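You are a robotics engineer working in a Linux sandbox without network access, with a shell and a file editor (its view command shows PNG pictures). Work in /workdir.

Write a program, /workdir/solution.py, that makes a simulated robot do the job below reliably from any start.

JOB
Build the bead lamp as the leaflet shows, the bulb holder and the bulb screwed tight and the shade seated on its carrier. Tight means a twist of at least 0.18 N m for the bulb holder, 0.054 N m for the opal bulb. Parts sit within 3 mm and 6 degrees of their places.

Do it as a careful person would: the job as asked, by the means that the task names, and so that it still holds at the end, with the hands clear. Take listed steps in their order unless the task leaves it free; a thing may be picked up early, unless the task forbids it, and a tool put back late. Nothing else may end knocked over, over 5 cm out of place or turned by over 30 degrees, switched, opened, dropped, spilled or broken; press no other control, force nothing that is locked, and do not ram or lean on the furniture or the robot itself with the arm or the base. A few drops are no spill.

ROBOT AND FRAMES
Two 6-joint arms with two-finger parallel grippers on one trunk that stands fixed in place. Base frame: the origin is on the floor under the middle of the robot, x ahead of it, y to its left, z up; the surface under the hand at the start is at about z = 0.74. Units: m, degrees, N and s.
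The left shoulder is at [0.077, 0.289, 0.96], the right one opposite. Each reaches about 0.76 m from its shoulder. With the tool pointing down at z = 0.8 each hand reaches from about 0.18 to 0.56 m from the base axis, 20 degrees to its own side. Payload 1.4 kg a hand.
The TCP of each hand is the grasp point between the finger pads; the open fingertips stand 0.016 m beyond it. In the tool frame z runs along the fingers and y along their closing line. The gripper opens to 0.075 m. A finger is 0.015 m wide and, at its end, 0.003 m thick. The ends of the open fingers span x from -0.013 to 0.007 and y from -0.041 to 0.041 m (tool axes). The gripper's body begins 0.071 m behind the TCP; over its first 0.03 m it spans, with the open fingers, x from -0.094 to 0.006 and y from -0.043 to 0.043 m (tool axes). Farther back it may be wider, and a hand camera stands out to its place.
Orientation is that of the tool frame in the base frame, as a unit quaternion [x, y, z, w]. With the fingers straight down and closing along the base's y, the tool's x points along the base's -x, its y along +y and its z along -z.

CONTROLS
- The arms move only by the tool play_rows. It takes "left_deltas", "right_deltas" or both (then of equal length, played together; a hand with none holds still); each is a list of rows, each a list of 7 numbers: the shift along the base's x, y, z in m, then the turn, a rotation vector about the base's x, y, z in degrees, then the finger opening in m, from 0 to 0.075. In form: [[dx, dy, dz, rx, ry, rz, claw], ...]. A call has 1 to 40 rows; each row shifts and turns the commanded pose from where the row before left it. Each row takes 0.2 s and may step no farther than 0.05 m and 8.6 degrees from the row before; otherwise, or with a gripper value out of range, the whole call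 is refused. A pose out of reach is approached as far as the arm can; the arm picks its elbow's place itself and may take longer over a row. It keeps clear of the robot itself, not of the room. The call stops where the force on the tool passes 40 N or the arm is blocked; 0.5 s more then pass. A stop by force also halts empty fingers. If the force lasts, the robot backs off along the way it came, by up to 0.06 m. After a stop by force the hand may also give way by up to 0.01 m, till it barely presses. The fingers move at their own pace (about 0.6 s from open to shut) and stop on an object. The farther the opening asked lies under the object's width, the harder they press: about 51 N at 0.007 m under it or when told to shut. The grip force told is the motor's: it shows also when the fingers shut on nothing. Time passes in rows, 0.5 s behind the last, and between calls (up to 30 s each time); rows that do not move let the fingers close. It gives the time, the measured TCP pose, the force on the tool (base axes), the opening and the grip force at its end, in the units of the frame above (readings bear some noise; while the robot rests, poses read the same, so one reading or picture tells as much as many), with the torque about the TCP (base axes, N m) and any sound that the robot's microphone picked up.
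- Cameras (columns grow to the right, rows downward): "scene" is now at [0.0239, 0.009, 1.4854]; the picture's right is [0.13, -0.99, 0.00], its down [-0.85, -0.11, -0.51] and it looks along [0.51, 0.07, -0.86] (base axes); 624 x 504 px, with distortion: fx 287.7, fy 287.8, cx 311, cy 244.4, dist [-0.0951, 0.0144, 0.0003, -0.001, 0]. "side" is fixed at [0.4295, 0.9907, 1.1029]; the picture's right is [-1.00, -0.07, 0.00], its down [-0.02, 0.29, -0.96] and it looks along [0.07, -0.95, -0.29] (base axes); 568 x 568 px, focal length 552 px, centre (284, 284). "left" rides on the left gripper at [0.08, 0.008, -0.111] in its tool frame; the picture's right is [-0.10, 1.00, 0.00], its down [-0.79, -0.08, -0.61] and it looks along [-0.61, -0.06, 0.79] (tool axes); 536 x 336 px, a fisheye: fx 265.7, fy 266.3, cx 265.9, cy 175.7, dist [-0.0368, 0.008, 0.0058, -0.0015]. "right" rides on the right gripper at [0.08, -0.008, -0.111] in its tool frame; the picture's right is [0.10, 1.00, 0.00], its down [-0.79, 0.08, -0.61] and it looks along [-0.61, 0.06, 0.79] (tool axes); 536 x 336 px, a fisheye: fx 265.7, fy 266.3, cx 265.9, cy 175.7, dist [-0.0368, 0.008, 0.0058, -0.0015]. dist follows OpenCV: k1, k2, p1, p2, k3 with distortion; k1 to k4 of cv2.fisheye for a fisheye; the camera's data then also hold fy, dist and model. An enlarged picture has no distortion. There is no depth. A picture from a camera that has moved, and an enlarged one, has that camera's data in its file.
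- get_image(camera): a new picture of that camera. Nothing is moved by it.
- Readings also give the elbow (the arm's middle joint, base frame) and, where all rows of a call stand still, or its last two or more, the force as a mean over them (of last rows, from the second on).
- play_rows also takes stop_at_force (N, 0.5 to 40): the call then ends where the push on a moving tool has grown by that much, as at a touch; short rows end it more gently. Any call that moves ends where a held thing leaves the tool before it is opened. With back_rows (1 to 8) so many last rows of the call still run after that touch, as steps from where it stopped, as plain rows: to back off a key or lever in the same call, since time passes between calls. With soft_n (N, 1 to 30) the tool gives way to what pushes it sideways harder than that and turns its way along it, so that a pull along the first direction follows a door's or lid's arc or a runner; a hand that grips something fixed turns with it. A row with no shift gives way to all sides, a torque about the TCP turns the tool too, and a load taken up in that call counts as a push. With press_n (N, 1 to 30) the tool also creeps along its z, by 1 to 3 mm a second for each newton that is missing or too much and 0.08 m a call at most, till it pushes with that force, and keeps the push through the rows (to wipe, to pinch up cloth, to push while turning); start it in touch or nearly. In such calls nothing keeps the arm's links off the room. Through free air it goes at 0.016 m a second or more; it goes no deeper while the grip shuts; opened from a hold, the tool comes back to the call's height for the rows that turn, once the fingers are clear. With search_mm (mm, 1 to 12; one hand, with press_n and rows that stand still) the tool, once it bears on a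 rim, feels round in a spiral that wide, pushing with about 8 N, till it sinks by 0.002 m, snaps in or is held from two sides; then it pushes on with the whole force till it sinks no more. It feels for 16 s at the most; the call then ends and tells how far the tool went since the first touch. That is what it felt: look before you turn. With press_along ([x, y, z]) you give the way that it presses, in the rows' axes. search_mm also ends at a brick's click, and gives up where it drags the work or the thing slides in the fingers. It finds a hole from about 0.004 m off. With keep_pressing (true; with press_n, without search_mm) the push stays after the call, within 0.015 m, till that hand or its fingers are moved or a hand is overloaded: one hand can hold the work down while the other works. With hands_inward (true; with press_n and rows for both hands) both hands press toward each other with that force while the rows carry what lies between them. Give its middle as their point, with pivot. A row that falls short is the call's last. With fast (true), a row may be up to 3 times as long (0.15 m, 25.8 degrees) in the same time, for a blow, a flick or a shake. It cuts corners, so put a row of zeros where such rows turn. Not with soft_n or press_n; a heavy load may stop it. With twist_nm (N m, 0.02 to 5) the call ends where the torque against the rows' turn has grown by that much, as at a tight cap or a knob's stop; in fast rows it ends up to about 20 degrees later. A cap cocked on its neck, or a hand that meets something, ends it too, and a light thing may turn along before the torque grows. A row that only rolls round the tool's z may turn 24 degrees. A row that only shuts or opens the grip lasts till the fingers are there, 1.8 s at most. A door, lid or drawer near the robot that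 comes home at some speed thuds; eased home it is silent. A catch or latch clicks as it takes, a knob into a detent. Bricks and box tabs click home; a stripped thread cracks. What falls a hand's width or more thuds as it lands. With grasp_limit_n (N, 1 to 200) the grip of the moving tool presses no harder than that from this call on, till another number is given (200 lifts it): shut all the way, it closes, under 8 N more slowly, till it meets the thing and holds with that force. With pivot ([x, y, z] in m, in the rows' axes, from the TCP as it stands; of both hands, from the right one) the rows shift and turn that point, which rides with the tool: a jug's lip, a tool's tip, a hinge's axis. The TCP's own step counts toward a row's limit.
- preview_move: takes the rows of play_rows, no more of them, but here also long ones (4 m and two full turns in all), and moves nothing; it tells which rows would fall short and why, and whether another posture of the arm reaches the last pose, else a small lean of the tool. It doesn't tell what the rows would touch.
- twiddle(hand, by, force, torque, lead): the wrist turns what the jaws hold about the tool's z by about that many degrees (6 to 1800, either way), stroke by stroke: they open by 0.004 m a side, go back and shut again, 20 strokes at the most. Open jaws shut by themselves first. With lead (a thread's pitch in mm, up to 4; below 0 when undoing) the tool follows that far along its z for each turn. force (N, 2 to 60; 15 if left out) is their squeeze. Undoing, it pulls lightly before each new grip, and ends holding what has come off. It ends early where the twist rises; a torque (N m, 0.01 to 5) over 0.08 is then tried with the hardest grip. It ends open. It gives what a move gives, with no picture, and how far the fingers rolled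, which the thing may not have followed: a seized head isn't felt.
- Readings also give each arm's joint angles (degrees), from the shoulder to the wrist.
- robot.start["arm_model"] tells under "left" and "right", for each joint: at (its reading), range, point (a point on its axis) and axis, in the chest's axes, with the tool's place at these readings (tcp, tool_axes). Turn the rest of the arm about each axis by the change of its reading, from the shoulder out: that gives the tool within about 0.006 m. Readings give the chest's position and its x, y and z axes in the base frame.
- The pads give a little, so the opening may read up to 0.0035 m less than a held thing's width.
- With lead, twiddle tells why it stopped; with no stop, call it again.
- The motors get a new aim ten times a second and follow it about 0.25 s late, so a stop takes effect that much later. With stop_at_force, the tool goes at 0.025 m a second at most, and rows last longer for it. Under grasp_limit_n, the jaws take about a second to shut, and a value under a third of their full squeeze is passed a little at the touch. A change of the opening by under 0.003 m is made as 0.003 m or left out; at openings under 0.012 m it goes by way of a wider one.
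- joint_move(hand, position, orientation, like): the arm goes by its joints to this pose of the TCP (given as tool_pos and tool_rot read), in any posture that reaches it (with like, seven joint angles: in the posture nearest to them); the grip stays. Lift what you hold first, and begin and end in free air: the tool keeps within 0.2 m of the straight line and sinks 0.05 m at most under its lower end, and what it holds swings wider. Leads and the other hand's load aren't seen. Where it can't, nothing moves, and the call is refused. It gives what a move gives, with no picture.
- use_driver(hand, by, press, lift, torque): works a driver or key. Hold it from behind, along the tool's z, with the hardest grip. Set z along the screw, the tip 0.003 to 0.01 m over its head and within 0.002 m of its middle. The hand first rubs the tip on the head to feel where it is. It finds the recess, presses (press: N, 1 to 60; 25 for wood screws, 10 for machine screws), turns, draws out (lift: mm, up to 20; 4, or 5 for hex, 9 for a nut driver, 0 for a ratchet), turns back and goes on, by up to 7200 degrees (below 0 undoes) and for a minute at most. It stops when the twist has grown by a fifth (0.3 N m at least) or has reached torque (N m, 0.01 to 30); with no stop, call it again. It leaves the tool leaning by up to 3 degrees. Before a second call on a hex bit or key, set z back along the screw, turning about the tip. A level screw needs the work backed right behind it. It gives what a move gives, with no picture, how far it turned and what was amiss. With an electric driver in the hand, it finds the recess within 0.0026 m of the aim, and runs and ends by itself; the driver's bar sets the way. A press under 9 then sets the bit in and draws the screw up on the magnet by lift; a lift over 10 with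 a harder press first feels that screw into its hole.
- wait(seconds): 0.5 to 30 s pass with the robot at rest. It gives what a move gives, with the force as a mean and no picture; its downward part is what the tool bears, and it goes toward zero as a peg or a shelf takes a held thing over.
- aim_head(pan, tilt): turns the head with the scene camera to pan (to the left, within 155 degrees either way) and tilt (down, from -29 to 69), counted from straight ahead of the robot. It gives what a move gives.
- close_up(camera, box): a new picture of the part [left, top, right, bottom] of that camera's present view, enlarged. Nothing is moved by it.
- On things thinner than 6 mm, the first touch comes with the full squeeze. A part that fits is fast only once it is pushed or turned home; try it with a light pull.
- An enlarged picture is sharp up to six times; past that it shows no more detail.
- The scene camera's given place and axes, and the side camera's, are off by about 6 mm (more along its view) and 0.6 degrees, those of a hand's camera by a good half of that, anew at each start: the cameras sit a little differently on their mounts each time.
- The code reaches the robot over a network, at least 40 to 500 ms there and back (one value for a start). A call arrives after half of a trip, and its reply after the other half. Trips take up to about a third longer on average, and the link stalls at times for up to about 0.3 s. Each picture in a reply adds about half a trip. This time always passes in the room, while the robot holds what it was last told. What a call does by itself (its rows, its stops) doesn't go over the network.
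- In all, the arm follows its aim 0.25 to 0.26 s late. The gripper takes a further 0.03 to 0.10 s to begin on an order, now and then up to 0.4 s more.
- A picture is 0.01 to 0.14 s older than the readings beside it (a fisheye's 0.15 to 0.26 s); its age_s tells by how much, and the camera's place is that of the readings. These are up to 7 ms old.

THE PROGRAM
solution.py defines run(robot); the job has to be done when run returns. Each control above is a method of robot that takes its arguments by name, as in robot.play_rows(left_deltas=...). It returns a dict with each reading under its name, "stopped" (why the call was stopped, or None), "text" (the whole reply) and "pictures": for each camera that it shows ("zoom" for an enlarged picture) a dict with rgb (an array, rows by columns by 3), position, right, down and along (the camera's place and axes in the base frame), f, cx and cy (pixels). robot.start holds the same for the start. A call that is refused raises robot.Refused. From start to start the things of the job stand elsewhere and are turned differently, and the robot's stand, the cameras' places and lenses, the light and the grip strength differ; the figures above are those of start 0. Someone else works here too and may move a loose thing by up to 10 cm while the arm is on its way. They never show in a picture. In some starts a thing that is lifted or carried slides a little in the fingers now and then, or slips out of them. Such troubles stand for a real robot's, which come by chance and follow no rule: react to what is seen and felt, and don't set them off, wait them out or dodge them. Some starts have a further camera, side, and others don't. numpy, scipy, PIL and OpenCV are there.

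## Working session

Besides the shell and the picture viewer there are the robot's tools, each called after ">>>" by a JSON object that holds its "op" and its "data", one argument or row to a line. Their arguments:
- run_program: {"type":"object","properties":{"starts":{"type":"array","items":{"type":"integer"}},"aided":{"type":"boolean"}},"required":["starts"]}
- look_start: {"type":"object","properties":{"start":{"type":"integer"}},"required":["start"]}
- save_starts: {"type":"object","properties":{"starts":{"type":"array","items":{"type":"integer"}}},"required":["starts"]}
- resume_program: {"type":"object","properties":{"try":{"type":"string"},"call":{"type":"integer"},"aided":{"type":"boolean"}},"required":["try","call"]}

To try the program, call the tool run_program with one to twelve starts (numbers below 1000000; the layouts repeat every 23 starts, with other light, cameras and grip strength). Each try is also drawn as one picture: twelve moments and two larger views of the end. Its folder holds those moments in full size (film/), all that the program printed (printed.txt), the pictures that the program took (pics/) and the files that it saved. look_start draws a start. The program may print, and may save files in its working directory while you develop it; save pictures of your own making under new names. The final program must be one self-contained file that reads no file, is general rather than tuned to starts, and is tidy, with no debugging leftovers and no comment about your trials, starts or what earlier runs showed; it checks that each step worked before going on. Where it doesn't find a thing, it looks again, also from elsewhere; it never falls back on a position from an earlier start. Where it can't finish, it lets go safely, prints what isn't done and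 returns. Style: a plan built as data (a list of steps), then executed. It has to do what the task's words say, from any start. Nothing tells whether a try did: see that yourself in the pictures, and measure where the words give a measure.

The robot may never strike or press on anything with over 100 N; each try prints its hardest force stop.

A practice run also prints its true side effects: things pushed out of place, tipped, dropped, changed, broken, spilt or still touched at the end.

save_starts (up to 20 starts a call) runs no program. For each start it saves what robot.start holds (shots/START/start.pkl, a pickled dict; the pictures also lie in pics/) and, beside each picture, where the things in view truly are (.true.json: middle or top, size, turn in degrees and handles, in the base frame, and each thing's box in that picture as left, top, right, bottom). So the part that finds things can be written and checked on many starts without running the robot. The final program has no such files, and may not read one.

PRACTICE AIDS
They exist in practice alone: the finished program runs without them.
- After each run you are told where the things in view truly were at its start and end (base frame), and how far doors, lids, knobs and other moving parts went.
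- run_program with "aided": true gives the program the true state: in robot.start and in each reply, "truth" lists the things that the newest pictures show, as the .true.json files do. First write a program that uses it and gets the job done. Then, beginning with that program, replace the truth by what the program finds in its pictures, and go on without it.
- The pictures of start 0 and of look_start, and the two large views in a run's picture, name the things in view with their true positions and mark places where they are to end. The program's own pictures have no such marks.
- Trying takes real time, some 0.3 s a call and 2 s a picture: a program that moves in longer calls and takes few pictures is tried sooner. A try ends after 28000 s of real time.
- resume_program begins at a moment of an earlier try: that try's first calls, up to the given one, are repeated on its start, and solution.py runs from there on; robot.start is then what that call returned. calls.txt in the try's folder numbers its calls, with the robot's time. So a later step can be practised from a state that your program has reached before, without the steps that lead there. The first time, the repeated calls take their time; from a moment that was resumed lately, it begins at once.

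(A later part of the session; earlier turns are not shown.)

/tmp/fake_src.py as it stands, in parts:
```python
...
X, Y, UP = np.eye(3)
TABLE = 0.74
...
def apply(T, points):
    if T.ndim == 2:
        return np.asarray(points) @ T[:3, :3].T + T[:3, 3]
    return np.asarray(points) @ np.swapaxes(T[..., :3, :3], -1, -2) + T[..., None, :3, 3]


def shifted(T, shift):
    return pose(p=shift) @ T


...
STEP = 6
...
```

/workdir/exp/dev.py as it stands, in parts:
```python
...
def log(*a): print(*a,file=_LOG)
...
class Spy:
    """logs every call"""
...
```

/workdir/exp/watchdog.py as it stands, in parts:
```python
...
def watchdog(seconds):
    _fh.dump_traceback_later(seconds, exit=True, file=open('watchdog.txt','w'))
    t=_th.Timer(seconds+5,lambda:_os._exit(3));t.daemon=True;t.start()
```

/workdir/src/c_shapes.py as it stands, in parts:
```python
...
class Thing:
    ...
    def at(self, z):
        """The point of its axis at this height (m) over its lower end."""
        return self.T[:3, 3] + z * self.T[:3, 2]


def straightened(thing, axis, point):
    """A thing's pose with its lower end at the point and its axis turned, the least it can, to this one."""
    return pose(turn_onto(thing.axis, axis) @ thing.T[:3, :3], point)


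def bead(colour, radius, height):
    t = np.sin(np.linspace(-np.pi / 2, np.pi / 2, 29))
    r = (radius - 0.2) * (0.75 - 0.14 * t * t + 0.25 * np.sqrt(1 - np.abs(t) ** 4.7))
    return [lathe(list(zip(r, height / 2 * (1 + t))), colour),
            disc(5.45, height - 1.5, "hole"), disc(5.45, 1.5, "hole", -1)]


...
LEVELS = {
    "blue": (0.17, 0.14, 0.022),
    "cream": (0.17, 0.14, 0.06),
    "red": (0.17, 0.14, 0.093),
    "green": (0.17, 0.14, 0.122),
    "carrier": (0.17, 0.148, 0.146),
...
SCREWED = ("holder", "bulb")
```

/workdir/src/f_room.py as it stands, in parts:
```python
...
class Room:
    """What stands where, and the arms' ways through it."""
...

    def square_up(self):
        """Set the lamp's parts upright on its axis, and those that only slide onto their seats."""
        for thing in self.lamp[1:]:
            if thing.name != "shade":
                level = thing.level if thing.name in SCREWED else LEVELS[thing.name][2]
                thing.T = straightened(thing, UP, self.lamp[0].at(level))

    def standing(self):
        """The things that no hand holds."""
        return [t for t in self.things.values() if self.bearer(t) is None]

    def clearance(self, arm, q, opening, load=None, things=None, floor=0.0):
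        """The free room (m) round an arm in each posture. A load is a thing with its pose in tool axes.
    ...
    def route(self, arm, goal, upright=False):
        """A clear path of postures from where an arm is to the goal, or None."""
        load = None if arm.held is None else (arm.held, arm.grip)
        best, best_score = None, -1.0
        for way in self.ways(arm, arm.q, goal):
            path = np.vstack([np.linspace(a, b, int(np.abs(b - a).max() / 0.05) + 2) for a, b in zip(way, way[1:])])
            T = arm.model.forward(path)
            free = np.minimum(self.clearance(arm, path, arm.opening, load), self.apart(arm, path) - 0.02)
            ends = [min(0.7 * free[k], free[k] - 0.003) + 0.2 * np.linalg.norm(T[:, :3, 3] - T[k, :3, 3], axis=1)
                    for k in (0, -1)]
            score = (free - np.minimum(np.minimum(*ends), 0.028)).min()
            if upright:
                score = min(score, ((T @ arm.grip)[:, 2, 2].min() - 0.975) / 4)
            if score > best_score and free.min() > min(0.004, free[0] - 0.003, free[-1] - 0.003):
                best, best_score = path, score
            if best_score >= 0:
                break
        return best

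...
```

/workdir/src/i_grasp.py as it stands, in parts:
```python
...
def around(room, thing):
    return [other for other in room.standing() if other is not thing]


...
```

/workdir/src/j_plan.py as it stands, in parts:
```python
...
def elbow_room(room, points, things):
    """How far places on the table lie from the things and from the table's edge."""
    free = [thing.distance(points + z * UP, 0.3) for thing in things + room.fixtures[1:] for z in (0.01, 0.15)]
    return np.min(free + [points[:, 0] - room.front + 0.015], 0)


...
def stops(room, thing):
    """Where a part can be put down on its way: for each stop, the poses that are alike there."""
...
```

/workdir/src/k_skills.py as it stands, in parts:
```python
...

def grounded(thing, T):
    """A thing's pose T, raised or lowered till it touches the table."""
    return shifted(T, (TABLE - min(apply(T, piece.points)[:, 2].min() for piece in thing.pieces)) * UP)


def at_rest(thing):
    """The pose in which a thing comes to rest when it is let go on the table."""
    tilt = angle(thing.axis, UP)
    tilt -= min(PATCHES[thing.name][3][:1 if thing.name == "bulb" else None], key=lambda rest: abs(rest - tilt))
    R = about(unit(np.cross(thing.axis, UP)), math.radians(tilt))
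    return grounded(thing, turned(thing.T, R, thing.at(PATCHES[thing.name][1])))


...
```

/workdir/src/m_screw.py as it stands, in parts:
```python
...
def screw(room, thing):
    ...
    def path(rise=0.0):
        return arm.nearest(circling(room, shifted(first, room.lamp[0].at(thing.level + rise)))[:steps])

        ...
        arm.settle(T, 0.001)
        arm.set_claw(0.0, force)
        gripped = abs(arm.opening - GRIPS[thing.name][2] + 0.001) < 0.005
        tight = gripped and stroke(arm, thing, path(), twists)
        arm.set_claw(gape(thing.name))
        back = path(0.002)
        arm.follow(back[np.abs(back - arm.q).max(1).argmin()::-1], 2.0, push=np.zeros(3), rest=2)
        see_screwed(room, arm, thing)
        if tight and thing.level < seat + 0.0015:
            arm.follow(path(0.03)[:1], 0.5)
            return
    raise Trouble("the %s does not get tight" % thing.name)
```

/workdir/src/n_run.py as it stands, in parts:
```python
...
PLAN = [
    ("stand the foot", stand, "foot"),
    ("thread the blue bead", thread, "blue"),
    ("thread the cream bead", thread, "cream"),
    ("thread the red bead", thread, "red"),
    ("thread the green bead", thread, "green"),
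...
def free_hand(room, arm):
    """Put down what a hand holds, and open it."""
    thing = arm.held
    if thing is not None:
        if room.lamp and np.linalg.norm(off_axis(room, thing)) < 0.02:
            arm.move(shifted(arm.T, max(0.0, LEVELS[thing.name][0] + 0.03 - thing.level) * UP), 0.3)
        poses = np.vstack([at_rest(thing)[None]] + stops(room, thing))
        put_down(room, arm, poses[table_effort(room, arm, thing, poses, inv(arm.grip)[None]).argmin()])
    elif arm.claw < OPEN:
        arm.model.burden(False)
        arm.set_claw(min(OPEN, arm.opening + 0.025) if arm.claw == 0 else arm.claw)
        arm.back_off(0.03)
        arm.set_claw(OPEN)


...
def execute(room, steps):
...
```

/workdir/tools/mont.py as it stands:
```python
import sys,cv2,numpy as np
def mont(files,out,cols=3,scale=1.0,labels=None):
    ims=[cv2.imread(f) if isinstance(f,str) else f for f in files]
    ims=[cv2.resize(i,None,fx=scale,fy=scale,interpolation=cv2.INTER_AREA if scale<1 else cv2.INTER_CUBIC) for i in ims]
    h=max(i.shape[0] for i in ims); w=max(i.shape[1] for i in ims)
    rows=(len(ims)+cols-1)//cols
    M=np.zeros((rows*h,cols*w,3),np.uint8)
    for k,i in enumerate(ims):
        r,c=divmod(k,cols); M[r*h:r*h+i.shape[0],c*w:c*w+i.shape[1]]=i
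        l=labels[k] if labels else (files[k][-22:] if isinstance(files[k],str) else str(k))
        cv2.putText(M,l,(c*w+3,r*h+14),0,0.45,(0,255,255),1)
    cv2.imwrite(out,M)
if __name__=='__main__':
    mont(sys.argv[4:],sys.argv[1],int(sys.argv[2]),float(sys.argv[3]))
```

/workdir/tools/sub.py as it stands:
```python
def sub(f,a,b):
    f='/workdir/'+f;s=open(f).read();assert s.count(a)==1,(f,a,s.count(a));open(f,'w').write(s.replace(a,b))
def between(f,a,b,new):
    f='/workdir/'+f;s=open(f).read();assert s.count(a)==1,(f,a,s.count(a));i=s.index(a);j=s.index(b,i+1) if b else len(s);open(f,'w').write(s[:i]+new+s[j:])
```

```bash
cd /workdir; sed -n 40,52p runs/024_start5/log.txt | grep -v miss | cut -c1-330; sed -n 340,373p runs/024_start5/log.txt | grep -v miss | cut -c1-300
```

```text
SAVED blue 30
>> take  left blue  
  #31 t=58.2 play l28  [0.525, 0.2706, 0.8253] F [-3.6, 0.6, 0.5] M [0.04, 0.09, -0.03] 0.0747 0.0  
look6 l [2.6, -1.3, -1.6, -0.3, 0.1, -0.1] red100 car91 blo100 blu100 gre89  {'blu': [-27.5, -14.8, -0.0], 'car': [0.6, 4.8, 0.0]} 0.3s | foo off [0.0, 0.0] lev 0.1 tilt 0.0 ERR [0.0, 0.0, 0.0] tilt 0 yaw -31.0/-31.0 ft 0
>> take  left blue  
  #33 t=60.1 play l2  [0.4995, 0.2525, 0.8251] F [7.8, -1.2, -0.7] M [0.02, 0.03, -0.04] 0.0747 0.0  
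look7 l [-0.4, -0.3, -0.1, -0.1, 0.1, -0.1] gre96 foo60 car76 blu0 blo100 red88  {'blo': [0.8, -1.1, -0.0]} 0.7s | foo off [0.0, 0.0] lev 0.1 tilt 0.0 ERR [0.0, 0.0, 0.0] tilt 0 yaw -31.0/-31.0 ft 0
TROUBLE t=60 the blue is not where it was @ thread>hover>fetch>take
>> recover 
>> free_hand  right
>> free_hand  left
  #273 t=358.3 play l2  [0.3324, 0.1162, 0.9318] F [-2.5, 2.3, -1.6] M [0.01, -0.03, 0.01] 0.0249 30.7  
look51 l [0.6, 0.1, 0.4, 0.0, -0.1, 0.0] r [-0.0, 0.1, -0.0, -0.0, 0.0, 0.0] sha100 red91 hol87 foo96 cre95 car78 bul93 blu48 blo100 gre74 grip [0.0, -0.0, -0.0, -0.0, 0.0, 0.0]  1.4s | car off [-0.0, -0.3] lev 177.5 tilt 0.3 ERR [-0.8, -0.2, 0.9] tilt 0 yaw 13.0/-31.0 ft 0
  #278 t=363.6 play l11  [0.3321, 0.1159, 0.9142] F [0.2, -0.4, 1.6] M [0.1, 0.02, 0.09] 0.0249 30.5  
look52 l [0.2, -0.2, 0.3, 0.0, -0.0, -0.0] r [-0.1, 0.1, -0.0, -0.0, 0.0, -0.0] sha100 red90 hol88 foo98 cre94 car71 bul94 blu47 blo98 gre75 grip [0.1, 0.0, -0.2, 0.0, 0.1, 0.0]  1.4s | car off [-0.7, -0.8] lev 160.2 tilt 0.3 ERR [-0.4, -0.7, 1.6] tilt 0 yaw 13.0/-31.0 ft 0
>> lower  left
  #283 t=367.6 play l5  [0.3329, 0.1179, 0.9054] F [-1.5, -1.7, 1.3] M [0.06, 0.03, 0.04] 0.0249 30.2  
  #284 t=368.7 play l1  [0.3343, 0.1184, 0.9053] F [-1.5, 0.1, 0.4] M [-0.01, 0.03, 0.03] 0.0538 0.1  
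  #285 t=370.5 play l6  [0.3279, 0.1232, 0.9446] F [0.1, -0.4, -2.6] M [-0.02, -0.02, 0.07] 0.0538 0.2  
>> seen_on_lamp   carrier
look53 l [1.0, 0.5, 0.5, 0.0, -0.1, 0.2] r [-0.1, 0.0, -0.0, -0.0, 0.0, -0.0] sha100 red92 hol80 foo90 cre91 car69 blo99 bul73 blu46 gre89   1.2s | car off [-0.4, 0.1] lev 151.0 tilt 0.3 ERR [-1.2, -0.9, 1.2] tilt 0 yaw 13.0/-31.0 ft 0
TROUBLE t=370 the carrier doesn't show on the lamp @ thread
>> recover 
>> free_hand  right
>> free_hand  left
  #290 t=373.5 play l1  [0.328, 0.1231, 0.9449] F [-0.5, -0.8, -1.6] M [-0.03, -0.03, 0.01] 0.0538 0.0  
  #291 t=375.4 play l6  [0.3218, 0.1274, 0.9744] F [-0.9, 0.4, -2.2] M [0.01, -0.02, -0.04] 0.0538 0.1  
  #292 t=376.4 play l1  [0.3215, 0.1269, 0.9748] F [0.0, -0.1, -1.8] M [-0.03, -0.03, -0.04] 0.0749 0.0  
  #293 t=381.3 play r21  [0.1864, -0.4085, 1.0074] F [0.0, 3.1, -3.0] M [-0.02, -0.1, -0.05] 0.075 0.0  
  #294 t=385.5 play l18  [0.1559, 0.4446, 1.0059] F [1.1, 0.8, 1.6] M [0.01, -0.04, 0.04] 0.0749 0.1  
SURVEY 3 front 0.262 {'foot': [0.341, 0.12, 0.829, 0], 'shade': [0.535, -0.256, 0.806, 0], 'red': [0.34, 0.12, 0.851, 0], 'green': [0.341, 0.12, 0.878, 0], 'block': [0.528, -0.077, 0.752, 0], 'bulb': [0.361, -0.188, 0.757, 71], 'cream': [0.341, 0.12, 0.82, 0], 'holder': [0.417, -0.042, 0.752, 89], '
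SURVEY 4 front 0.262 {'foot': [0.341, 0.12, 0.829, 0], 'shade': [0.535, -0.256, 0.806, 0], 'red': [0.34, 0.12, 0.851, 0], 'green': [0.341, 0.12, 0.878, 0], 'block': [0.528, -0.077, 0.752, 0], 'bulb': [0.361, -0.188, 0.757, 71], 'cream': [0.341, 0.12, 0.82, 0], 'holder': [0.417, -0.042, 0.752, 89], '
>> search_lamp  
  #309 t=397.9 play l19  [0.2695, 0.1435, 0.9751] F [2.3, -1.1, 2.4] M [0.03, 0.04, -0.06] 0.0749 0.0  
>> seen_on_lamp   carrier
look54 l [-1.1, 0.6, -1.3, 0.3, 0.1, -0.2] sha98 red98 hol73 foo80 cre91 blo89 bul60 car87 gre87  {'foo': [-0.0, 2.9, 0.1], 'blo': [0.9, 1.2, -0.1], 'hol': [1.3, -1.8, 1.0]} 2.5s | car off [-0.2, 0.0] lev 150.7 tilt 0.4 ERR [-0.9, -1.0, 0.8] tilt 0 yaw 13.0/-31.0 ft 0
STEP carrier True t=398 dt=88 real=384 cpu=77
```

```bash
cd /workdir; rm -f view/a.png; python3 tools/mont.py view/a.png 2 1.0 runs/024_start5/look006.jpg runs/024_start5/look007.jpg; cat src/h_scene.py
```

```text
from g_look import *


def scene_view(robot):
    """One sharp picture of the table, put together from enlarged parts of the head camera's view."""
    whole = View(robot.get_image(camera="scene")["pictures"]["scene"])
    region = np.array([[x, y, z] for x in (0.14, 0.84) for y in (-0.6, 0.72) for z in (TABLE, TABLE + 0.13)])
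    uv = whole.project(region)
    size = [whole.width, whole.height]
    low, high = np.clip(uv.min(0), 0, size), np.clip(uv.max(0), 0, size)
    counts = np.ceil((high - low) / np.multiply(size, 0.36)).astype(int)
    zooms = []
    for cell in itertools.product(*map(range, counts)):
        box = np.r_[low + (high - low) * cell / counts - 6, low + (high - low) * np.add(cell, 1) / counts + 6]
        zooms.append(zoom_of(robot, whole, np.clip(box, 0, size + size)))
    focal = 850.0
    corners = np.array([(np.array([[0, 0], [z.width, z.height]]) - z.centre) / z.f for z in zooms]) * focal
    centre = -corners[:, 0].min(0)
    shape = tuple(int(v) for v in corners[:, 1].max(0) + centre)
    total, weight = np.zeros(shape[::-1] + (3,), np.float32), np.full(shape[::-1], 1e-6, np.float32)
    for zoom in zooms:
        k = focal / zoom.f
        M = np.c_[k * np.eye(2), centre - k * zoom.centre]
        ramps = [np.minimum(np.arange(n), np.arange(n)[::-1]).clip(0, 20) for n in (zoom.height, zoom.width)]
        share = cv2.warpAffine(np.outer(*ramps).astype(np.float32), M, shape)
        gain = np.exp(-zoom.table @ np.linalg.inv(TONES)).astype(np.float32)
        total += cv2.warpAffine((zoom.rgb + np.float32(12)) * gain, M, shape) * share[..., None]
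        weight += share
    R = whole.T[:3, :3]
    return View(dict(rgb=np.clip(total / weight[..., None] - 12, 0, 255), position=whole.T[:3, 3], right=R[:, 0],
                     down=R[:, 1], along=R[:, 2], f=focal, cx=centre[0] + 0.5, cy=centre[1] + 0.5))


GRID = np.stack(np.meshgrid(np.arange(0.12, 0.96, 0.002), np.arange(-0.6, 0.76, 0.002), indexing="ij"), -1)
# How a thing is spotted: a colour, the height on its axis and the radius (m) of a patch
# of that colour, and the tilts (degrees) at which the thing can rest on the table.
PATCHES = {
    "foot": ("foot", 0.0185, 0.06, [0]),
    "shade": ("rope", 0.03, 0.06, [0, 111.3]),
    "blue": ("blue", 0.019, 0.027, [0, 90]),
    "red": ("red", 0.0145, 0.021, [0, 90]),
    "green": ("green", 0.012, 0.018, [0, 90]),
    "block": ("walnut", 0.016, 0.028, [0]),
    "bulb": ("opal", 0.0475, 0.02, [71, 102]),
    "cream": ("cream", 0.0165, 0.024, [0, 90]),
    "holder": ("black", 0.0275, 0.012, [90, 0, 180]),
    "carrier": ("brass", 0.008, 0.013, [0]),
}


def top_view(view, height):
    """The tones that a view shows on a level plane so far over the table, and where it shows any."""
    P = apply(inv(view.T), np.dstack([GRID, np.full(GRID.shape[:2], TABLE + height)]))
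    uv = view.pixels(P)
    return view.tones(sample(view.image, uv)), view.inside(uv, 2) & (P[..., 2] > 0.04)


def find_front(view):
    """The x of the table's front edge."""
    tones, _ = top_view(view, 0.0)
    wood = (np.abs(tones) < [0.6, 0.1, 0.12]).all(2)[:, np.abs(GRID[0, :, 1] - 0.05) < 0.4].mean(1)
    steps = np.cumsum(np.where(GRID[:, 0, 0] < 0.4, wood - 0.4, 0))
    return GRID[steps.argmin(), 0, 0] + 0.012


def find_leaflet(view):
    """The room that the standing leaflet takes up, as a thing."""
    tones, _ = top_view(view, 0.0)
    paper = (ndimage.uniform_filter(tones[..., 1] + tones[..., 2], 3) < -0.2) & (tones[..., 0] > -0.2)
    paper = ndimage.uniform_filter(paper.astype(float), 5) > 0.4
    paper = ndimage.binary_opening(ndimage.binary_fill_holes(paper & (GRID[..., 0] > 0.35)), np.ones((9, 9)))
    labels, count = ndimage.label(paper)
    sizes = ndimage.sum(paper, labels, range(1, count + 1))
    if count == 0 or sizes.max() < 3000:
        return []
    points = GRID[labels == 1 + sizes.argmax()]
    ways = about(UP, np.radians(np.arange(-40, 41)))[:, :2, :2]
    depths = np.einsum("pi,wi->wp", points, ways[:, :, 0])
    way = ways[np.argmin(np.percentile(depths, 12, axis=1) - np.percentile(depths, 1, axis=1))]
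    local = points @ way
    front = np.percentile(local[:, 0], 1) - 0.008
    low, high = np.percentile(local[local[:, 0] < front + 0.035, 1], [0.5, 99.5])
    piece = prism([(0, 0), (180, 0), (90, 280), (40, 280)], 1000 * low - 10, 1000 * high + 10, None)
    R = np.eye(3)
    R[:2, :2] = way
    return [Thing("leaflet", [piece], pose(R, R[:, 0] * front + TABLE * UP))]


def rests(name, tilt, step=6):
    """Poses of a thing that rests at a tilt with its patch over the origin, one for each heading."""
    R = about(Y, math.radians(tilt))
    lowest = min((piece.points @ R[2]).min() for piece in SHAPES[name])
    T = pose(R, [-R[0, 2] * PATCHES[name][1], 0, TABLE - lowest])
    span = 90 if name in ("carrier", "block") else 1 if tilt % 180 == 0 else 360
    return pose(about(UP, np.radians(np.arange(0, span, step)))) @ T


def patches(room, view, hiding, colour, level, radius):
    """The likeliest places on the table under a round patch of colour at a level."""
    tones, shown = top_view(view, level - TABLE)
    reach = int(radius / 0.002 * 1.7)
    x, y = np.mgrid[-reach:reach + 1, -reach:reach + 1] * 0.002 / radius
    apart, sector = np.hypot(x, y), np.round(np.arctan2(y, x) * 2 / np.pi) % 4
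    parts = [apart < 0.9] + [(apart > 1.25) & (apart < 1.7) & (sector == k) for k in range(4)]
    inner, *outer = (np.float32(part / part.sum()) for part in parts)
    contrast = np.array([cv2.filter2D(tones, -1, inner - part) for part in outer])
    contrast = contrast[..., 0].clip(0) if colour in ("cream", "opal") else np.linalg.norm(contrast, axis=3)
    contrast = np.sort(contrast, 0)[:2].mean(0)
    score = cv2.filter2D(likeness(tones, colour), -1, inner) * contrast / (contrast + 0.3)
    score *= shown & (GRID[..., 0] > room.front - 0.01) & (GRID[..., 0] < 0.86)
    peaks = np.flatnonzero((score == ndimage.maximum_filter(score, reach)) & (score > 0.08))
    places = GRID.reshape(-1, 2)[peaks[np.argsort(-score.flat[peaks])]]
    points = np.c_[places, np.full(len(places), level)]
    for thing in hiding:
        points = points[~thing.hides(view.T[:3, 3], points, 0.015 if thing.name == "hand" else -0.001)]
    return points[:5] * [1, 1, 0]


def possible(thing, poses, others):
    """Those of the poses in which a thing is not inside another, and leans on one if its tilt needs that."""
    points = apply(poses, thing.dots).reshape(-1, 3)
    free = np.min([np.full(len(points), 0.06)] + [t.distance(points) for t in others], 0).reshape(len(poses), -1)
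    leans = (poses[:, 2, 2] < 0) & (thing.name == "bulb")
    return poses[(free.min(1) > -0.008) & (~leans | (free[:, thing.dots[:, 2] < 0.017].min(1) < 0.004))]


def refine(view, thing, hiding, search, within=0.001):
    """Fit a thing on the table to a view whose place is known. Gives the share met and the points' number."""
    view = view.cut(apply(thing.T, thing.dots), 60)
    return fit([(view, thing)], [resting([thing], search)], hiding, search, (0.005, 0.004, 2 * within))[0]


def find(room, view, name, pieces=None, within=0.001):
    """Search a view for a thing that stands or lies on the table. Gives it, or None."""
    thing, best, best_share = Thing(name, pieces or SHAPES[name]), None, 0.55
    others = list(room.things.values())
    hiding = others + room.fixtures[1:] + [arm.hand for arm in room.arms]
    colour, height, radius, tilts = PATCHES[name]
    rested = np.vstack([rests(name, tilt, 6 if name in ("bulb", "carrier") else 12) for tilt in tilts])
    search = 0.008 + 0.3 * radius
    places = patches(room, view, hiding, colour, apply(rested[0], height * UP)[2], radius)
    if name == "cream":
        places = np.vstack([patches(room, view, hiding, "hole", TABLE + 0.0315, 0.0055), places])
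    for place in places:
        poses, results = possible(thing, shifted(rested, place), others), []
        if not len(poses):
            continue
        for thing.T in [poses[0], *ranked([view], thing, poses, hiding, search)[:3]]:
            usual = abs(thing.T[2, 2] - rested[0, 2, 2]) < 0.1
            share, count = refine(view, thing, hiding, search, within)
            results.append(((share - 0.5 + 0.08 * usual) * count if count else -np.inf, share, thing.T))
        _, share, T = max(results, key=lambda result: result[0])
        if share > best_share:
            best, best_share = Thing(name, thing.pieces, T), share + 0.1
        if share > 0.75:
            break
    return best


def first_survey(room, view):
    """Find the table's edge and the leaflet, and correct the head camera's place by the large things' sizes."""
    room.front = find_front(view)
    room.fixtures += find_leaflet(view)
    found = [find(room, view, name, within=0.003) for name in ("foot", "shade", "block", "carrier")]
    found = [thing for thing in found if thing is not None]
    for _ in range(2 if found else 0):
        frees = [Free([view], view.T[:3, 3], spread(0.007, 0.6))] + [resting([thing], 0.05) for thing in found]
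        fit([(view, thing) for thing in found], frees, found, reaches=(0.005, 0.003, 0.002))
    room.head = view.T


def take_stock(room, view):
    """Check in a view that the things are where they were, and search it for those that are not."""
    loose = [thing for thing in room.standing() if thing not in room.lamp]
    everything = list(room.things.values()) + [part for arm in room.arms for part in (arm.hand, arm.links)]
    for thing in loose:
        T = thing.T
        share, count = refine(view, thing, everything, 0.004)
        if count and share < (0.75 if thing.name == "bulb" else 0.6):
            del room.things[thing.name]
        elif np.linalg.norm(thing.T[:3, 3] - T[:3, 3]) < 0.003 + thing.doubt:
            thing.T = T
    if room.lamp:
        foot = room.lamp[0]
        solid = [thing for thing in room.lamp if thing.name != "carrier"]
        lamp = Thing("foot", [piece.moved(inv(foot.T) @ t.T) for t in solid for piece in t.pieces], foot.T)
        if refine(view, lamp, [t for t in everything if t not in solid and t.name in room.things], 0.008)[0] < 0.5:
            members = {thing.name: room.things.pop(thing.name) for thing in room.lamp}
            lamp = find(room, view, "foot", lamp.pieces) or foot
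            room.things.update(members)
        shift = (lamp.T[:3, 3] - foot.T[:3, 3]) * [1, 1, 0]
        if np.linalg.norm(shift) > 0.004:
            for thing in room.lamp:
                thing.T, foot.doubt = shifted(thing.T, shift), 0.003
    find_missing(room, view)


def find_missing(room, view):
    for name in PATCHES:
        if name not in room.things:
            thing = find(room, view, name)
            if thing is not None:
                room.things[name] = thing


def survey(room):
    """Take the empty hands out of the head camera's view and find all things that it shows."""
    for arm in room.arms:
        if arm.held is None:
            room.park(arm)
    if room.head is None:
        room.robot.aim_head(pan=5, tilt=60)
    view = scene_view(room.robot)
    view.table = table_tone(view, room, room.standing())
    if room.head is None:
        first_survey(room, view)
    view.T = room.head
    take_stock(room, view)
    return view


def begin(room):
    """Find all things, and measure by them how the arms truly stood at the start."""
    eyes = [Eye(room, arm) for arm in room.arms]
    for eye in eyes:
        eye.find_mount()
        eye.arm.follow(np.linspace(eye.arm.q, np.r_[eye.arm.q[0], READY[1:]], 8)[1:])
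    survey(room)
    match(room, eyes)
    for eye in eyes:
        eye.learn()
```

View /workdir/view/a.png

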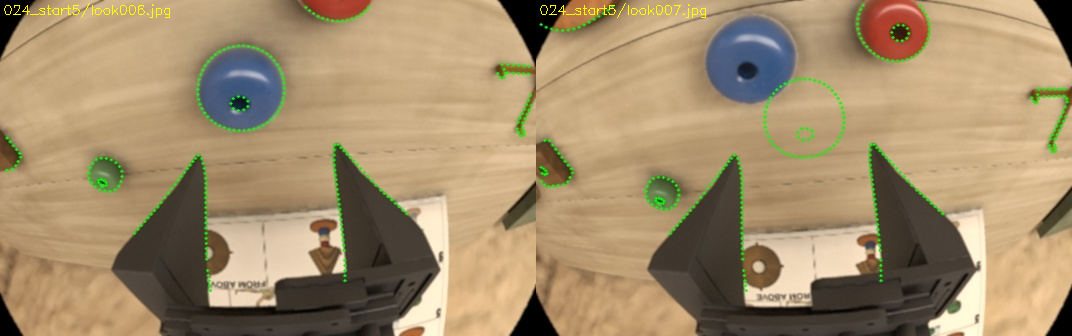

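```bash
cd /workdir; nproc; python3 - <<'E'
import sys; sys.path.insert(0,'tools')
from sub import *
sub('src/k_skills.py','''def grounded(thing, T):
    """A thing's pose T, raised or lowered till it touches the table."""
    return shifted(T, (TABLE - min(apply(T, piece.points)[:, 2].min() for piece in thing.pieces)) * UP)


''','')
sub('src/c_shapes.py','''def bead(colour''','''def grounded(thing, T):
    """A thing's pose T, raised or lowered till it touches the table."""
    return shifted(T, (TABLE - min(apply(T, piece.points)[:, 2].min() for piece in thing.pieces)) * UP)


def bead(colour''')
between('src/f_room.py','    def square_up(self):','    def standing(self):','''    def square_up(self):
        """Set the things flat on the table, and the lamp's parts on its axis: those that only slide, on their seats."""
        for thing in self.standing():
            if thing not in self.lamp[1:]:
                axis = thing.axis if abs(thing.axis[2]) < 0.98 else np.sign(thing.axis[2]) * UP
                thing.T = grounded(thing, straightened(thing, axis, thing.at(0)))
        for thing in self.lamp[1:]:
            if thing.name != "shade":
                level = thing.level if thing.name in SCREWED else LEVELS[thing.name][2]
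                thing.T = straightened(thing, UP, self.lamp[0].at(level))

''')
sub('src/f_room.py','''            if score > best_score and free.min() > min(0.004, free[0] - 0.003, free[-1] - 0.003):''',
'''            if score > best_score and free.min() > min(0.004, free[0] - 0.003, max(free[-1], 0.0) - 0.003):''')
sub('src/n_run.py','''        poses = np.vstack([at_rest(thing)[None]] + stops(room, thing))
''','''        below = at_rest(thing)
        free = elbow_room(room, apply(below, thing.dots), around(room, thing)).min()
        poses = np.vstack([below[None]] * int(free > 0.01) + stops(room, thing))
''')
sub('src/m_screw.py','thing.level < seat + 0.0015','thing.level < seat + 0.0025')
E
grep -n "def between" -A8 tools/sub.py; sed -n '/def square_up/,/def clearance/p' src/f_room.py; cat > exp/full.py <<'E'
TRIES = 3
def run(robot):
    watchdog(1900)
    execute(Room(Spy(robot)),PLAN)
E
grep -n "def watchdog" -A14 -r tools exp | head -30; sh tools/mk.sh exp/full.py; python3 tools/fake.py 3 2>&1 | tail -3
```

```text
2
3:def between(f,a,b,new):
4-    f='/workdir/'+f;s=open(f).read();assert s.count(a)==1,(f,a,s.count(a));i=s.index(a);j=s.index(b,i+1) if b else len(s);open(f,'w').write(s[:i]+new+s[j:])
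    def square_up(self):
        """Set the things flat on the table, and the lamp's parts on its axis: those that only slide, on their seats."""
        for thing in self.standing():
            if thing not in self.lamp[1:]:
                axis = thing.axis if abs(thing.axis[2]) < 0.98 else np.sign(thing.axis[2]) * UP
                thing.T = grounded(thing, straightened(thing, axis, thing.at(0)))
        for thing in self.lamp[1:]:
            if thing.name != "shade":
                level = thing.level if thing.name in SCREWED else LEVELS[thing.name][2]
                thing.T = straightened(thing, UP, self.lamp[0].at(level))

    def standing(self):
        """The things that no hand holds."""
        return [t for t in self.things.values() if self.bearer(t) is None]

    def clearance(self, arm, q, opening, load=None, things=None, floor=0.0):
exp/watchdog.py:2:def watchdog(seconds):
exp/watchdog.py-3-    _fh.dump_traceback_later(seconds, exit=True, file=open('watchdog.txt','w'))
exp/watchdog.py-4-    t=_th.Timer(seconds+5,lambda:_os._exit(3));t.daemon=True;t.start()
2295 solution.py
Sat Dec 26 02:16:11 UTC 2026
3 fooL18 [ 0.28 -0.01] bluL12>11_63 creL15>15_25 redR21>20_0 greL14>15_1 carL8>9_1 holL38>51 [R234/0] bulR4>75 [R234/2] shaR38>39 | 801s 246c 127p cpu9
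```

>>> {"op": "run_program", "data": {
  "starts": [5,9,0,8],
  "aided": true
}}

```text
start 5: the program ran to its end; ended at 915 s after 521 calls; force stops 0; side effects: none; picture: runs/025_start5/film.png
truly, at the start (base frame, m): weighted lamp foot middle [0.463, 0.098, 0.825], turned -31.0 degrees; blue lamp bead middle [0.539, 0.269, 0.759], turned -180.0 degrees; cream lamp bead middle [0.35, 0.304, 0.756], turned -150.0 degrees; red lamp bead middle [0.446, 0.317, 0.754], turned 10.0 degrees; green lamp bead middle [0.594, 0.089, 0.752], turned 105.0 degrees; brass shade carrier middle [0.492, 0.568, 0.748], turned 96.0 degrees; coiled rope shade middle [0.525, -0.26, 0.806], turned 86.0 degrees; bulb holder middle [0.407, -0.045, 0.753], turned 150.0 degrees; opal bulb middle [0.351, -0.191, 0.757], turned -89.0 degrees
truly, at the end (base frame, m): weighted lamp foot middle [0.333, 0.116, 0.825], turned -47.0 degrees; blue lamp bead middle [0.333, 0.116, 0.781], turned 139.0 degrees; cream lamp bead middle [0.333, 0.116, 0.816], turned 166.0 degrees; red lamp bead middle [0.332, 0.116, 0.847], turned -33.0 degrees; green lamp bead middle [0.332, 0.115, 0.874], turned 78.0 degrees; brass shade carrier middle [0.333, 0.116, 0.894], turned -13.0 degrees; coiled rope shade middle [0.334, 0.115, 0.955], turned 143.0 degrees; bulb holder middle [0.333, 0.116, 0.923], turned 179.0 degrees; opal bulb middle [0.333, 0.116, 0.962], turned -132.0 degrees
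The lamp is built.

start 9: the program ran to its end; ended at 1291 s after 618 calls; force stops 0; side effects: none; picture: runs/025_start9/film.png
truly, at the start (base frame, m): weighted lamp foot middle [0.463, 0.089, 0.825], turned -167.0 degrees; blue lamp bead middle [0.421, 0.33, 0.759], turned -101.0 degrees; cream lamp bead middle [0.594, 0.15, 0.756], turned -53.0 degrees; red lamp bead middle [0.317, 0.189, 0.754], turned -153.0 degrees; green lamp bead middle [0.445, 0.209, 0.752], turned 77.0 degrees; brass shade carrier middle [0.453, 0.54, 0.748], turned -120.0 degrees; coiled rope shade middle [0.407, -0.22, 0.806], turned 6.0 degrees; bulb holder middle [0.431, -0.044, 0.753], turned -88.0 degrees; opal bulb middle [0.656, 0.0, 0.757], turned 91.0 degrees; drilled bulb block middle [0.52, -0.08, 0.751], turned -90.0 degrees
truly, at the end (base frame, m): weighted lamp foot middle [0.326, 0.072, 0.825], turned 129.0 degrees; blue lamp bead middle [0.326, 0.072, 0.781], turned 158.0 degrees; cream lamp bead middle [0.326, 0.072, 0.816], turned -125.0 degrees; red lamp bead middle [0.325, 0.072, 0.847], turned 148.0 degrees; green lamp bead middle [0.326, 0.071, 0.874], turned -10.0 degrees; brass shade carrier middle [0.326, 0.071, 0.894], turned 107.0 degrees; coiled rope shade middle [0.324, 0.071, 0.955], turned 9.0 degrees; bulb holder middle [0.326, 0.072, 0.923], turned 126.0 degrees; opal bulb middle [0.326, 0.072, 0.962], turned 124.0 degrees
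TROUBLE t=498 the holder lies badly in the fingers @ screw>thread>hover>fetch>onward
The lamp is built.

start 0: the program ran to its end; ended at 1019 s after 750 calls; force stops 0; side effects: none; picture: runs/025_start0/film.png
truly, at the start (base frame, m): weighted lamp foot middle [0.561, 0.004, 0.825], turned 55.0 degrees; blue lamp bead middle [0.383, 0.142, 0.759], turned 161.0 degrees; cream lamp bead middle [0.41, 0.046, 0.756], turned -107.0 degrees; red lamp bead middle [0.645, 0.151, 0.754], turned 28.0 degrees; green lamp bead middle [0.429, 0.227, 0.752], turned 80.0 degrees; brass shade carrier middle [0.385, 0.379, 0.748], turned -7.0 degrees; coiled rope shade middle [0.332, -0.139, 0.806], turned 79.0 degrees; bulb holder middle [0.293, 0.142, 0.753], turned 37.0 degrees; opal bulb middle [0.609, -0.236, 0.757], turned -102.0 degrees; drilled bulb block middle [0.52, -0.18, 0.751], turned -90.0 degrees
truly, at the end (base frame, m): weighted lamp foot middle [0.354, -0.073, 0.825], turned -2.0 degrees; blue lamp bead middle [0.354, -0.074, 0.781], turned 116.0 degrees; cream lamp bead middle [0.355, -0.074, 0.816], turned -132.0 degrees; red lamp bead middle [0.354, -0.073, 0.847], turned -42.0 degrees; green lamp bead middle [0.354, -0.073, 0.874], turned 5.0 degrees; brass shade carrier middle [0.355, -0.073, 0.894], turned -119.0 degrees; coiled rope shade middle [0.364, -0.398, 0.806], turned 29.0 degrees; bulb holder middle [0.354, -0.073, 0.923], turned 106.0 degrees; opal bulb middle [0.354, -0.073, 0.97], turned -76.0 degrees
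TROUBLE t=94 the blue lies badly in the fingers @ thread>hover>fetch>onward
TROUBLE t=131 the blue lies badly in the fingers @ thread>hover>fetch>onward
TROUBLE t=653 the holder won't go onto the lamp @ screw>thread>enter
TROUBLE t=995 the right arm has no clear way @ screw>travel
TROUBLE t=1006 the right arm has no clear way @ screw>travel
TROUBLE t=1013 the right arm has no clear way @ screw>travel
Given up. Not done: screw in the bulb, seat the shade.

start 8: the program ran to its end; ended at 759 s after 482 calls; force stops 0; side effects: none; picture: runs/025_start8/film.png
truly, at the start (base frame, m): weighted lamp foot middle [0.513, 0.0, 0.825], turned 76.0 degrees; blue lamp bead middle [0.51, 0.248, 0.759], turned -88.0 degrees; cream lamp bead middle [0.532, 0.386, 0.756], turned -20.0 degrees; red lamp bead middle [0.387, 0.146, 0.754], turned -119.0 degrees; green lamp bead middle [0.419, -0.141, 0.752], turned 89.0 degrees; brass shade carrier middle [0.464, 0.541, 0.748], turned -11.0 degrees; coiled rope shade middle [0.432, -0.307, 0.806], turned -120.0 degrees; bulb holder middle [0.678, -0.358, 0.753], turned 22.0 degrees; opal bulb middle [0.688, -0.126, 0.757], turned 70.0 degrees; drilled bulb block middle [0.57, -0.13, 0.751], turned -90.0 degrees
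truly, at the end (base frame, m): weighted lamp foot middle [0.379, 0.019, 0.825], turned 85.0 degrees; blue lamp bead middle [0.379, 0.019, 0.781], turned -137.0 degrees; cream lamp bead middle [0.379, 0.02, 0.816], turned -78.0 degrees; red lamp bead middle [0.378, 0.019, 0.847], turned -135.0 degrees; green lamp bead middle [0.379, 0.019, 0.874], turned 99.0 degrees; brass shade carrier middle [0.378, 0.019, 0.894], turned -75.0 degrees; coiled rope shade middle [0.432, -0.307, 0.806], turned -120.0 degrees; bulb holder middle [0.379, 0.019, 0.923], turned -104.0 degrees; opal bulb middle [0.379, 0.019, 0.97], turned 157.0 degrees
TROUBLE t=737 the left arm has no clear way @ screw>travel
TROUBLE t=745 the left arm has no clear way @ screw>travel
TROUBLE t=753 the left arm has no clear way @ screw>travel
Given up. Not done: screw in the bulb, seat the shade.
```

```bash
cd /workdir; cat > tools/sm.sh <<'E'
# usage: sm.sh run  -> steps and troubles
cd /workdir; for d in runs/$1_*; do echo "$d: $(grep -E '^STEP' $d/log.txt | awk '{printf "%s%s:%s ", substr($2,1,3), ($3=="True"?"":"!"), substr($5,4)}') $(grep -E '^STEP' $d/log.txt | tail -1 | cut -d' ' -f6-) takes $(grep -c '>> take' $d/log.txt) aligns $(grep -c '>> align' $d/log.txt)"; done
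E
cat > tools/cl.sh <<'E'
# usage: cl.sh run_start from-pattern to-pattern [width] -> condensed log
cd /workdir; sed -n "/$2/,/$3/p" runs/$1/log.txt | grep -v "miss \[" | grep -vE "^  #.*play" | sed -E 's/ (foo|cre|blo|blu|red|gre)[0-9]+//g; s/\{[^}]*\}//; s/ [0-9.]+s / /; s/ yaw [^ ]+//; s/ ft 0//; s/, /,/g; s/ +/ /g' | cut -c1-${4:-200}
E
sh tools/sm.sh 025; sh tools/cl.sh 025_start5 "SAVED bulb" "STEP shade"
```

```text
runs/025_start0: foo:82 blu:128 cre:49 red:96 gre:59 car:58 hol:457 bul!:84  real=1121 cpu=212 takes 12 aligns 14
runs/025_start5: foo:53 blu:55 cre:53 red:51 gre:51 car:52 hol:277 bul:258 sha:54  real=867 cpu=113 takes 9 aligns 8
runs/025_start8: foo:55 blu:52 cre:64 red:60 gre:76 car:56 hol:288 bul!:102  real=760 cpu=131 takes 8 aligns 7
runs/025_start9: foo:67 blu:69 cre:61 red:122 gre:72 car:76 hol:418 bul:335 sha:57  real=1105 cpu=153 takes 12 aligns 8
SAVED bulb 352
>> take right bulb 
look64 r [0.1,3.0,-1.5,0.5,-0.0,0.2] sha100 bul85 | hol off [0.0,-0.0] lev 162.9 tilt 0.0 ERR [0.0,-0.0,0.9] tilt 0
look65 r [0.1,0.2,-0.1,0.1,-0.0,-0.0] sha100 bul86 | hol off [0.0,-0.0] lev 162.9 tilt 0.0 ERR [0.0,-0.0,0.9] tilt 0
look66 r [-0.2,0.2,0.0,0.1,0.1,0.0] sha100 bul86 grip [-0.8,-0.1,1.8,-1.8,-1.4,-2.2] 
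>> call_watcher right 
look67 r [0.6,0.3,0.1,0.0,-0.0,0.0] l [0.4,-0.3,0.8,-0.2,-0.0,0.2] sha97 hol64 bul81 car90 grip [-0.2,0.0,-0.0,1.5,0.5,1.5] | bul off [-0.7,-1.6] lev 230.2 tilt 0.9 ERR [-0.6,1.0,0.2] tilt 1
look68 r [0.1,0.1,0.7,0.1,-0.0,0.1] l [-0.2,-0.0,-0.2,-0.0,0.1,-0.0] hol65 sha97 car89 bul85 grip [0.2,-0.1,-0.2,-5.5,0.2,-5.9] | bul off [-1.5,1.4] lev 213.0 tilt 0.7 ERR [-0.2,0.7,0.8] tilt 1
>> enter 
>> align 
look69 r [0.3,0.3,0.2,0.1,0.0,0.1] l [-0.0,-0.3,-0.2,-0.0,-0.0,-0.1] hol61 sha97 car91 bul77 grip [-0.1,0.0,0.1,-0.7,-0.3,-0.7] | bul off [0.3,-0.0] lev 206.7 tilt 0.4 ERR [0.1,0.8,0.5] tilt 0
look70 r [0.6,0.0,0.6,0.1,-0.1,-0.0] l [-0.2,-0.0,-0.1,0.0,0.0,-0.0] hol52 sha95 car90 bul77 grip [0.6,-0.1,-0.6,-0.1,0.9,-0.3] | bul off [0.0,0.4] lev 196.0 tilt 0.4 ERR [0.1,0.7,0.8] tilt 0
>> seen_on_lamp bulb
look71 r [0.3,0.3,0.0,0.0,-0.0,0.1] l [-0.0,-0.1,-0.1,0.0,0.0,-0.0] hol50 sha95 car90 bul78 | bul off [0.0,0.2] lev 196.6 tilt 0.6 ERR [-0.0,0.6,1.3] tilt 0
look72 l [0.4,-0.5,-0.0,-0.1,-0.1,0.0] sha97 hol42 car84 bul90 | bul off [-0.0,0.0] lev 196.5 tilt 1.1 ERR [-0.6,0.4,1.4] tilt 0
look73 l [0.4,-0.3,0.1,-0.1,-0.0,0.1] sha100 hol35 car93 bul98 | bul off [-0.0,0.0] lev 196.0 tilt 1.0 ERR [-0.2,0.6,0.9] tilt 0
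look74 l [0.0,0.5,-0.6,0.2,0.1,0.0] hol45 car88 bul72 | bul off [-0.0,0.0] lev 194.9 tilt 1.5 ERR [0.1,0.9,-0.1] tilt 0
STROKE bulb 39 False [0.04,0.04,0.04,0.07]
look75 l [0.2,0.1,-0.5,0.1,-0.0,-0.0] hol59 car90 bul87 | bul off [0.0,0.0] lev 193.2 tilt 1.8 ERR [0.3,1.1,-0.9] tilt 0
STROKE bulb 39 False [0.02,0.04,0.07,0.02]
look76 l [-0.0,0.3,-0.5,0.1,0.0,0.0] hol61 car91 bul93 | bul off [0.0,0.0] lev 191.4 tilt 1.8 ERR [0.2,1.1,-0.6] tilt 0
STROKE bulb 39 False [0.05,0.02,0.05,0.04]
look77 l [-0.3,0.3,-0.5,0.1,0.1,0.0] hol49 car88 bul91 | bul off [-0.0,0.0] lev 189.7 tilt 1.7 ERR [0.2,1.0,-0.3] tilt 0
STROKE bulb 39 False [0.07,0.05,0.04,0.05]
look78 l [-0.2,0.1,-0.5,0.0,0.1,0.0] hol57 car92 bul90 | bul off [0.0,-0.0] lev 187.9 tilt 1.6 ERR [0.2,1.0,-0.2] tilt 0
STROKE bulb 39 True [0.06,0.04,0.08,0.03,0.04,0.09,0.06,0.04,0.04,0.05,0.06,0.04,0.12,0.13,0.38,0.41]
look79 l [-0.1,0.3,-0.5,0.1,0.1,-0.0] hol56 car89 bul90 | bul off [0.0,0.0] lev 186.6 tilt 1.8 ERR [0.2,1.1,-0.5] tilt 0
STEP bulb True t=850 dt=258 real=819 cpu=108
SAVED shade 479
>> take right shade 
look80 r [-0.8,-0.7,-0.6,-0.0,0.1,-0.1] sha88 | bul off [0.0,0.0] lev 186.6 tilt 0.0 ERR [0.0,0.0,-0.4] tilt 0
look81 r [-0.3,-0.3,0.1,0.1,0.0,-0.1] sha84 | bul off [0.0,0.0] lev 186.6 tilt 0.0 ERR [0.0,0.0,-0.4] tilt 0
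look82 r [-0.0,-0.4,0.2,0.0,-0.0,-0.0] sha85 grip [9.9,-0.8,-8.4,0.3,5.1,-0.3] 
>> call_watcher right 
look83 r [0.0,-0.2,4.3,0.6,-0.4,0.0] l [0.5,-0.3,0.6,-0.2,-0.1,0.2] sha74 hol54 car83 bul96 grip [-0.8,0.3,1.4,-0.0,-2.1,0.3] | sha off [-0.2,2.2] lev 283.5 tilt 2.6 ERR [-3.6,-6.5,1.5] tilt 5
look84 r [0.0,-0.1,0.1,0.0,-0.0,-0.0] l [-0.1,0.0,0.0,-0.0,0.0,0.0] sha80 hol54 car83 bul83 grip [-1.0,0.2,2.1,-0.0,-1.6,0.1] | sha off [1.7,3.9] lev 271.0 tilt 2.1 ERR [-3.5,-5.3,-0.0] tilt 3
look85 r [0.4,0.5,1.1,0.2,-0.1,-0.0] l [-0.1,-0.0,-0.0,0.0,0.0,0.0] sha74 hol72 car81 grip [1.7,-0.3,-2.5,0.0,1.8,-0.1] | sha off [-1.0,-2.2] lev 224.4 tilt 2.0 ERR [-3.9,-6.1,0.3] tilt 0
look86 r [2.0,-0.3,1.4,0.2,-0.3,-0.2] l [-0.3,0.1,0.0,-0.0,0.0,0.0] sha69 car56 grip [-4.8,2.1,7.7,-0.4,-2.4,0.1] | sha off [1.5,7.5] lev 180.2 tilt 2.0 ERR [1.0,0.2,0.1] tilt 2
>> align 
look87 r [0.7,0.1,0.8,0.1,-0.1,-0.1] l [-0.1,0.0,-0.1,-0.0,0.0,0.0] sha76 car61 grip [-0.1,0.0,0.1,0.0,-0.0,-0.0] | sha off [2.0,0.6] lev 168.7 tilt 0.5 ERR [1.0,0.0,-0.4] tilt 1
look88 r [0.6,-0.2,0.2,0.0,-0.1,-0.1] l [-0.1,0.0,-0.1,-0.0,-0.0,-0.0] sha74 car57 grip [0.4,-0.2,-0.7,0.0,0.4,-0.1] | sha off [1.2,-0.5] lev 168.8 tilt 0.1 ERR [0.1,0.5,0.7] tilt 0
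look89 r [0.5,0.0,0.8,0.1,-0.1,-0.1] l [-0.0,0.0,-0.0,0.0,0.0,0.0] sha79 car50 grip [0.2,-0.2,-0.5,0.0,0.0,-0.0] | sha off [1.4,-0.3] lev 149.4 tilt 0.1 ERR [0.3,0.8,0.4] tilt 0
>> seen_on_lamp shade
look90 r [-0.7,-0.5,-2.0,-0.3,0.3,0.0] l [0.0,-0.0,0.0,0.0,0.0,0.0] sha88 car50 | sha off [1.4,-0.5] lev 149.5 tilt 0.4 ERR [0.2,0.8,0.5] tilt 0
STEP shade True t=904 dt=54 real=867 cpu=113
```

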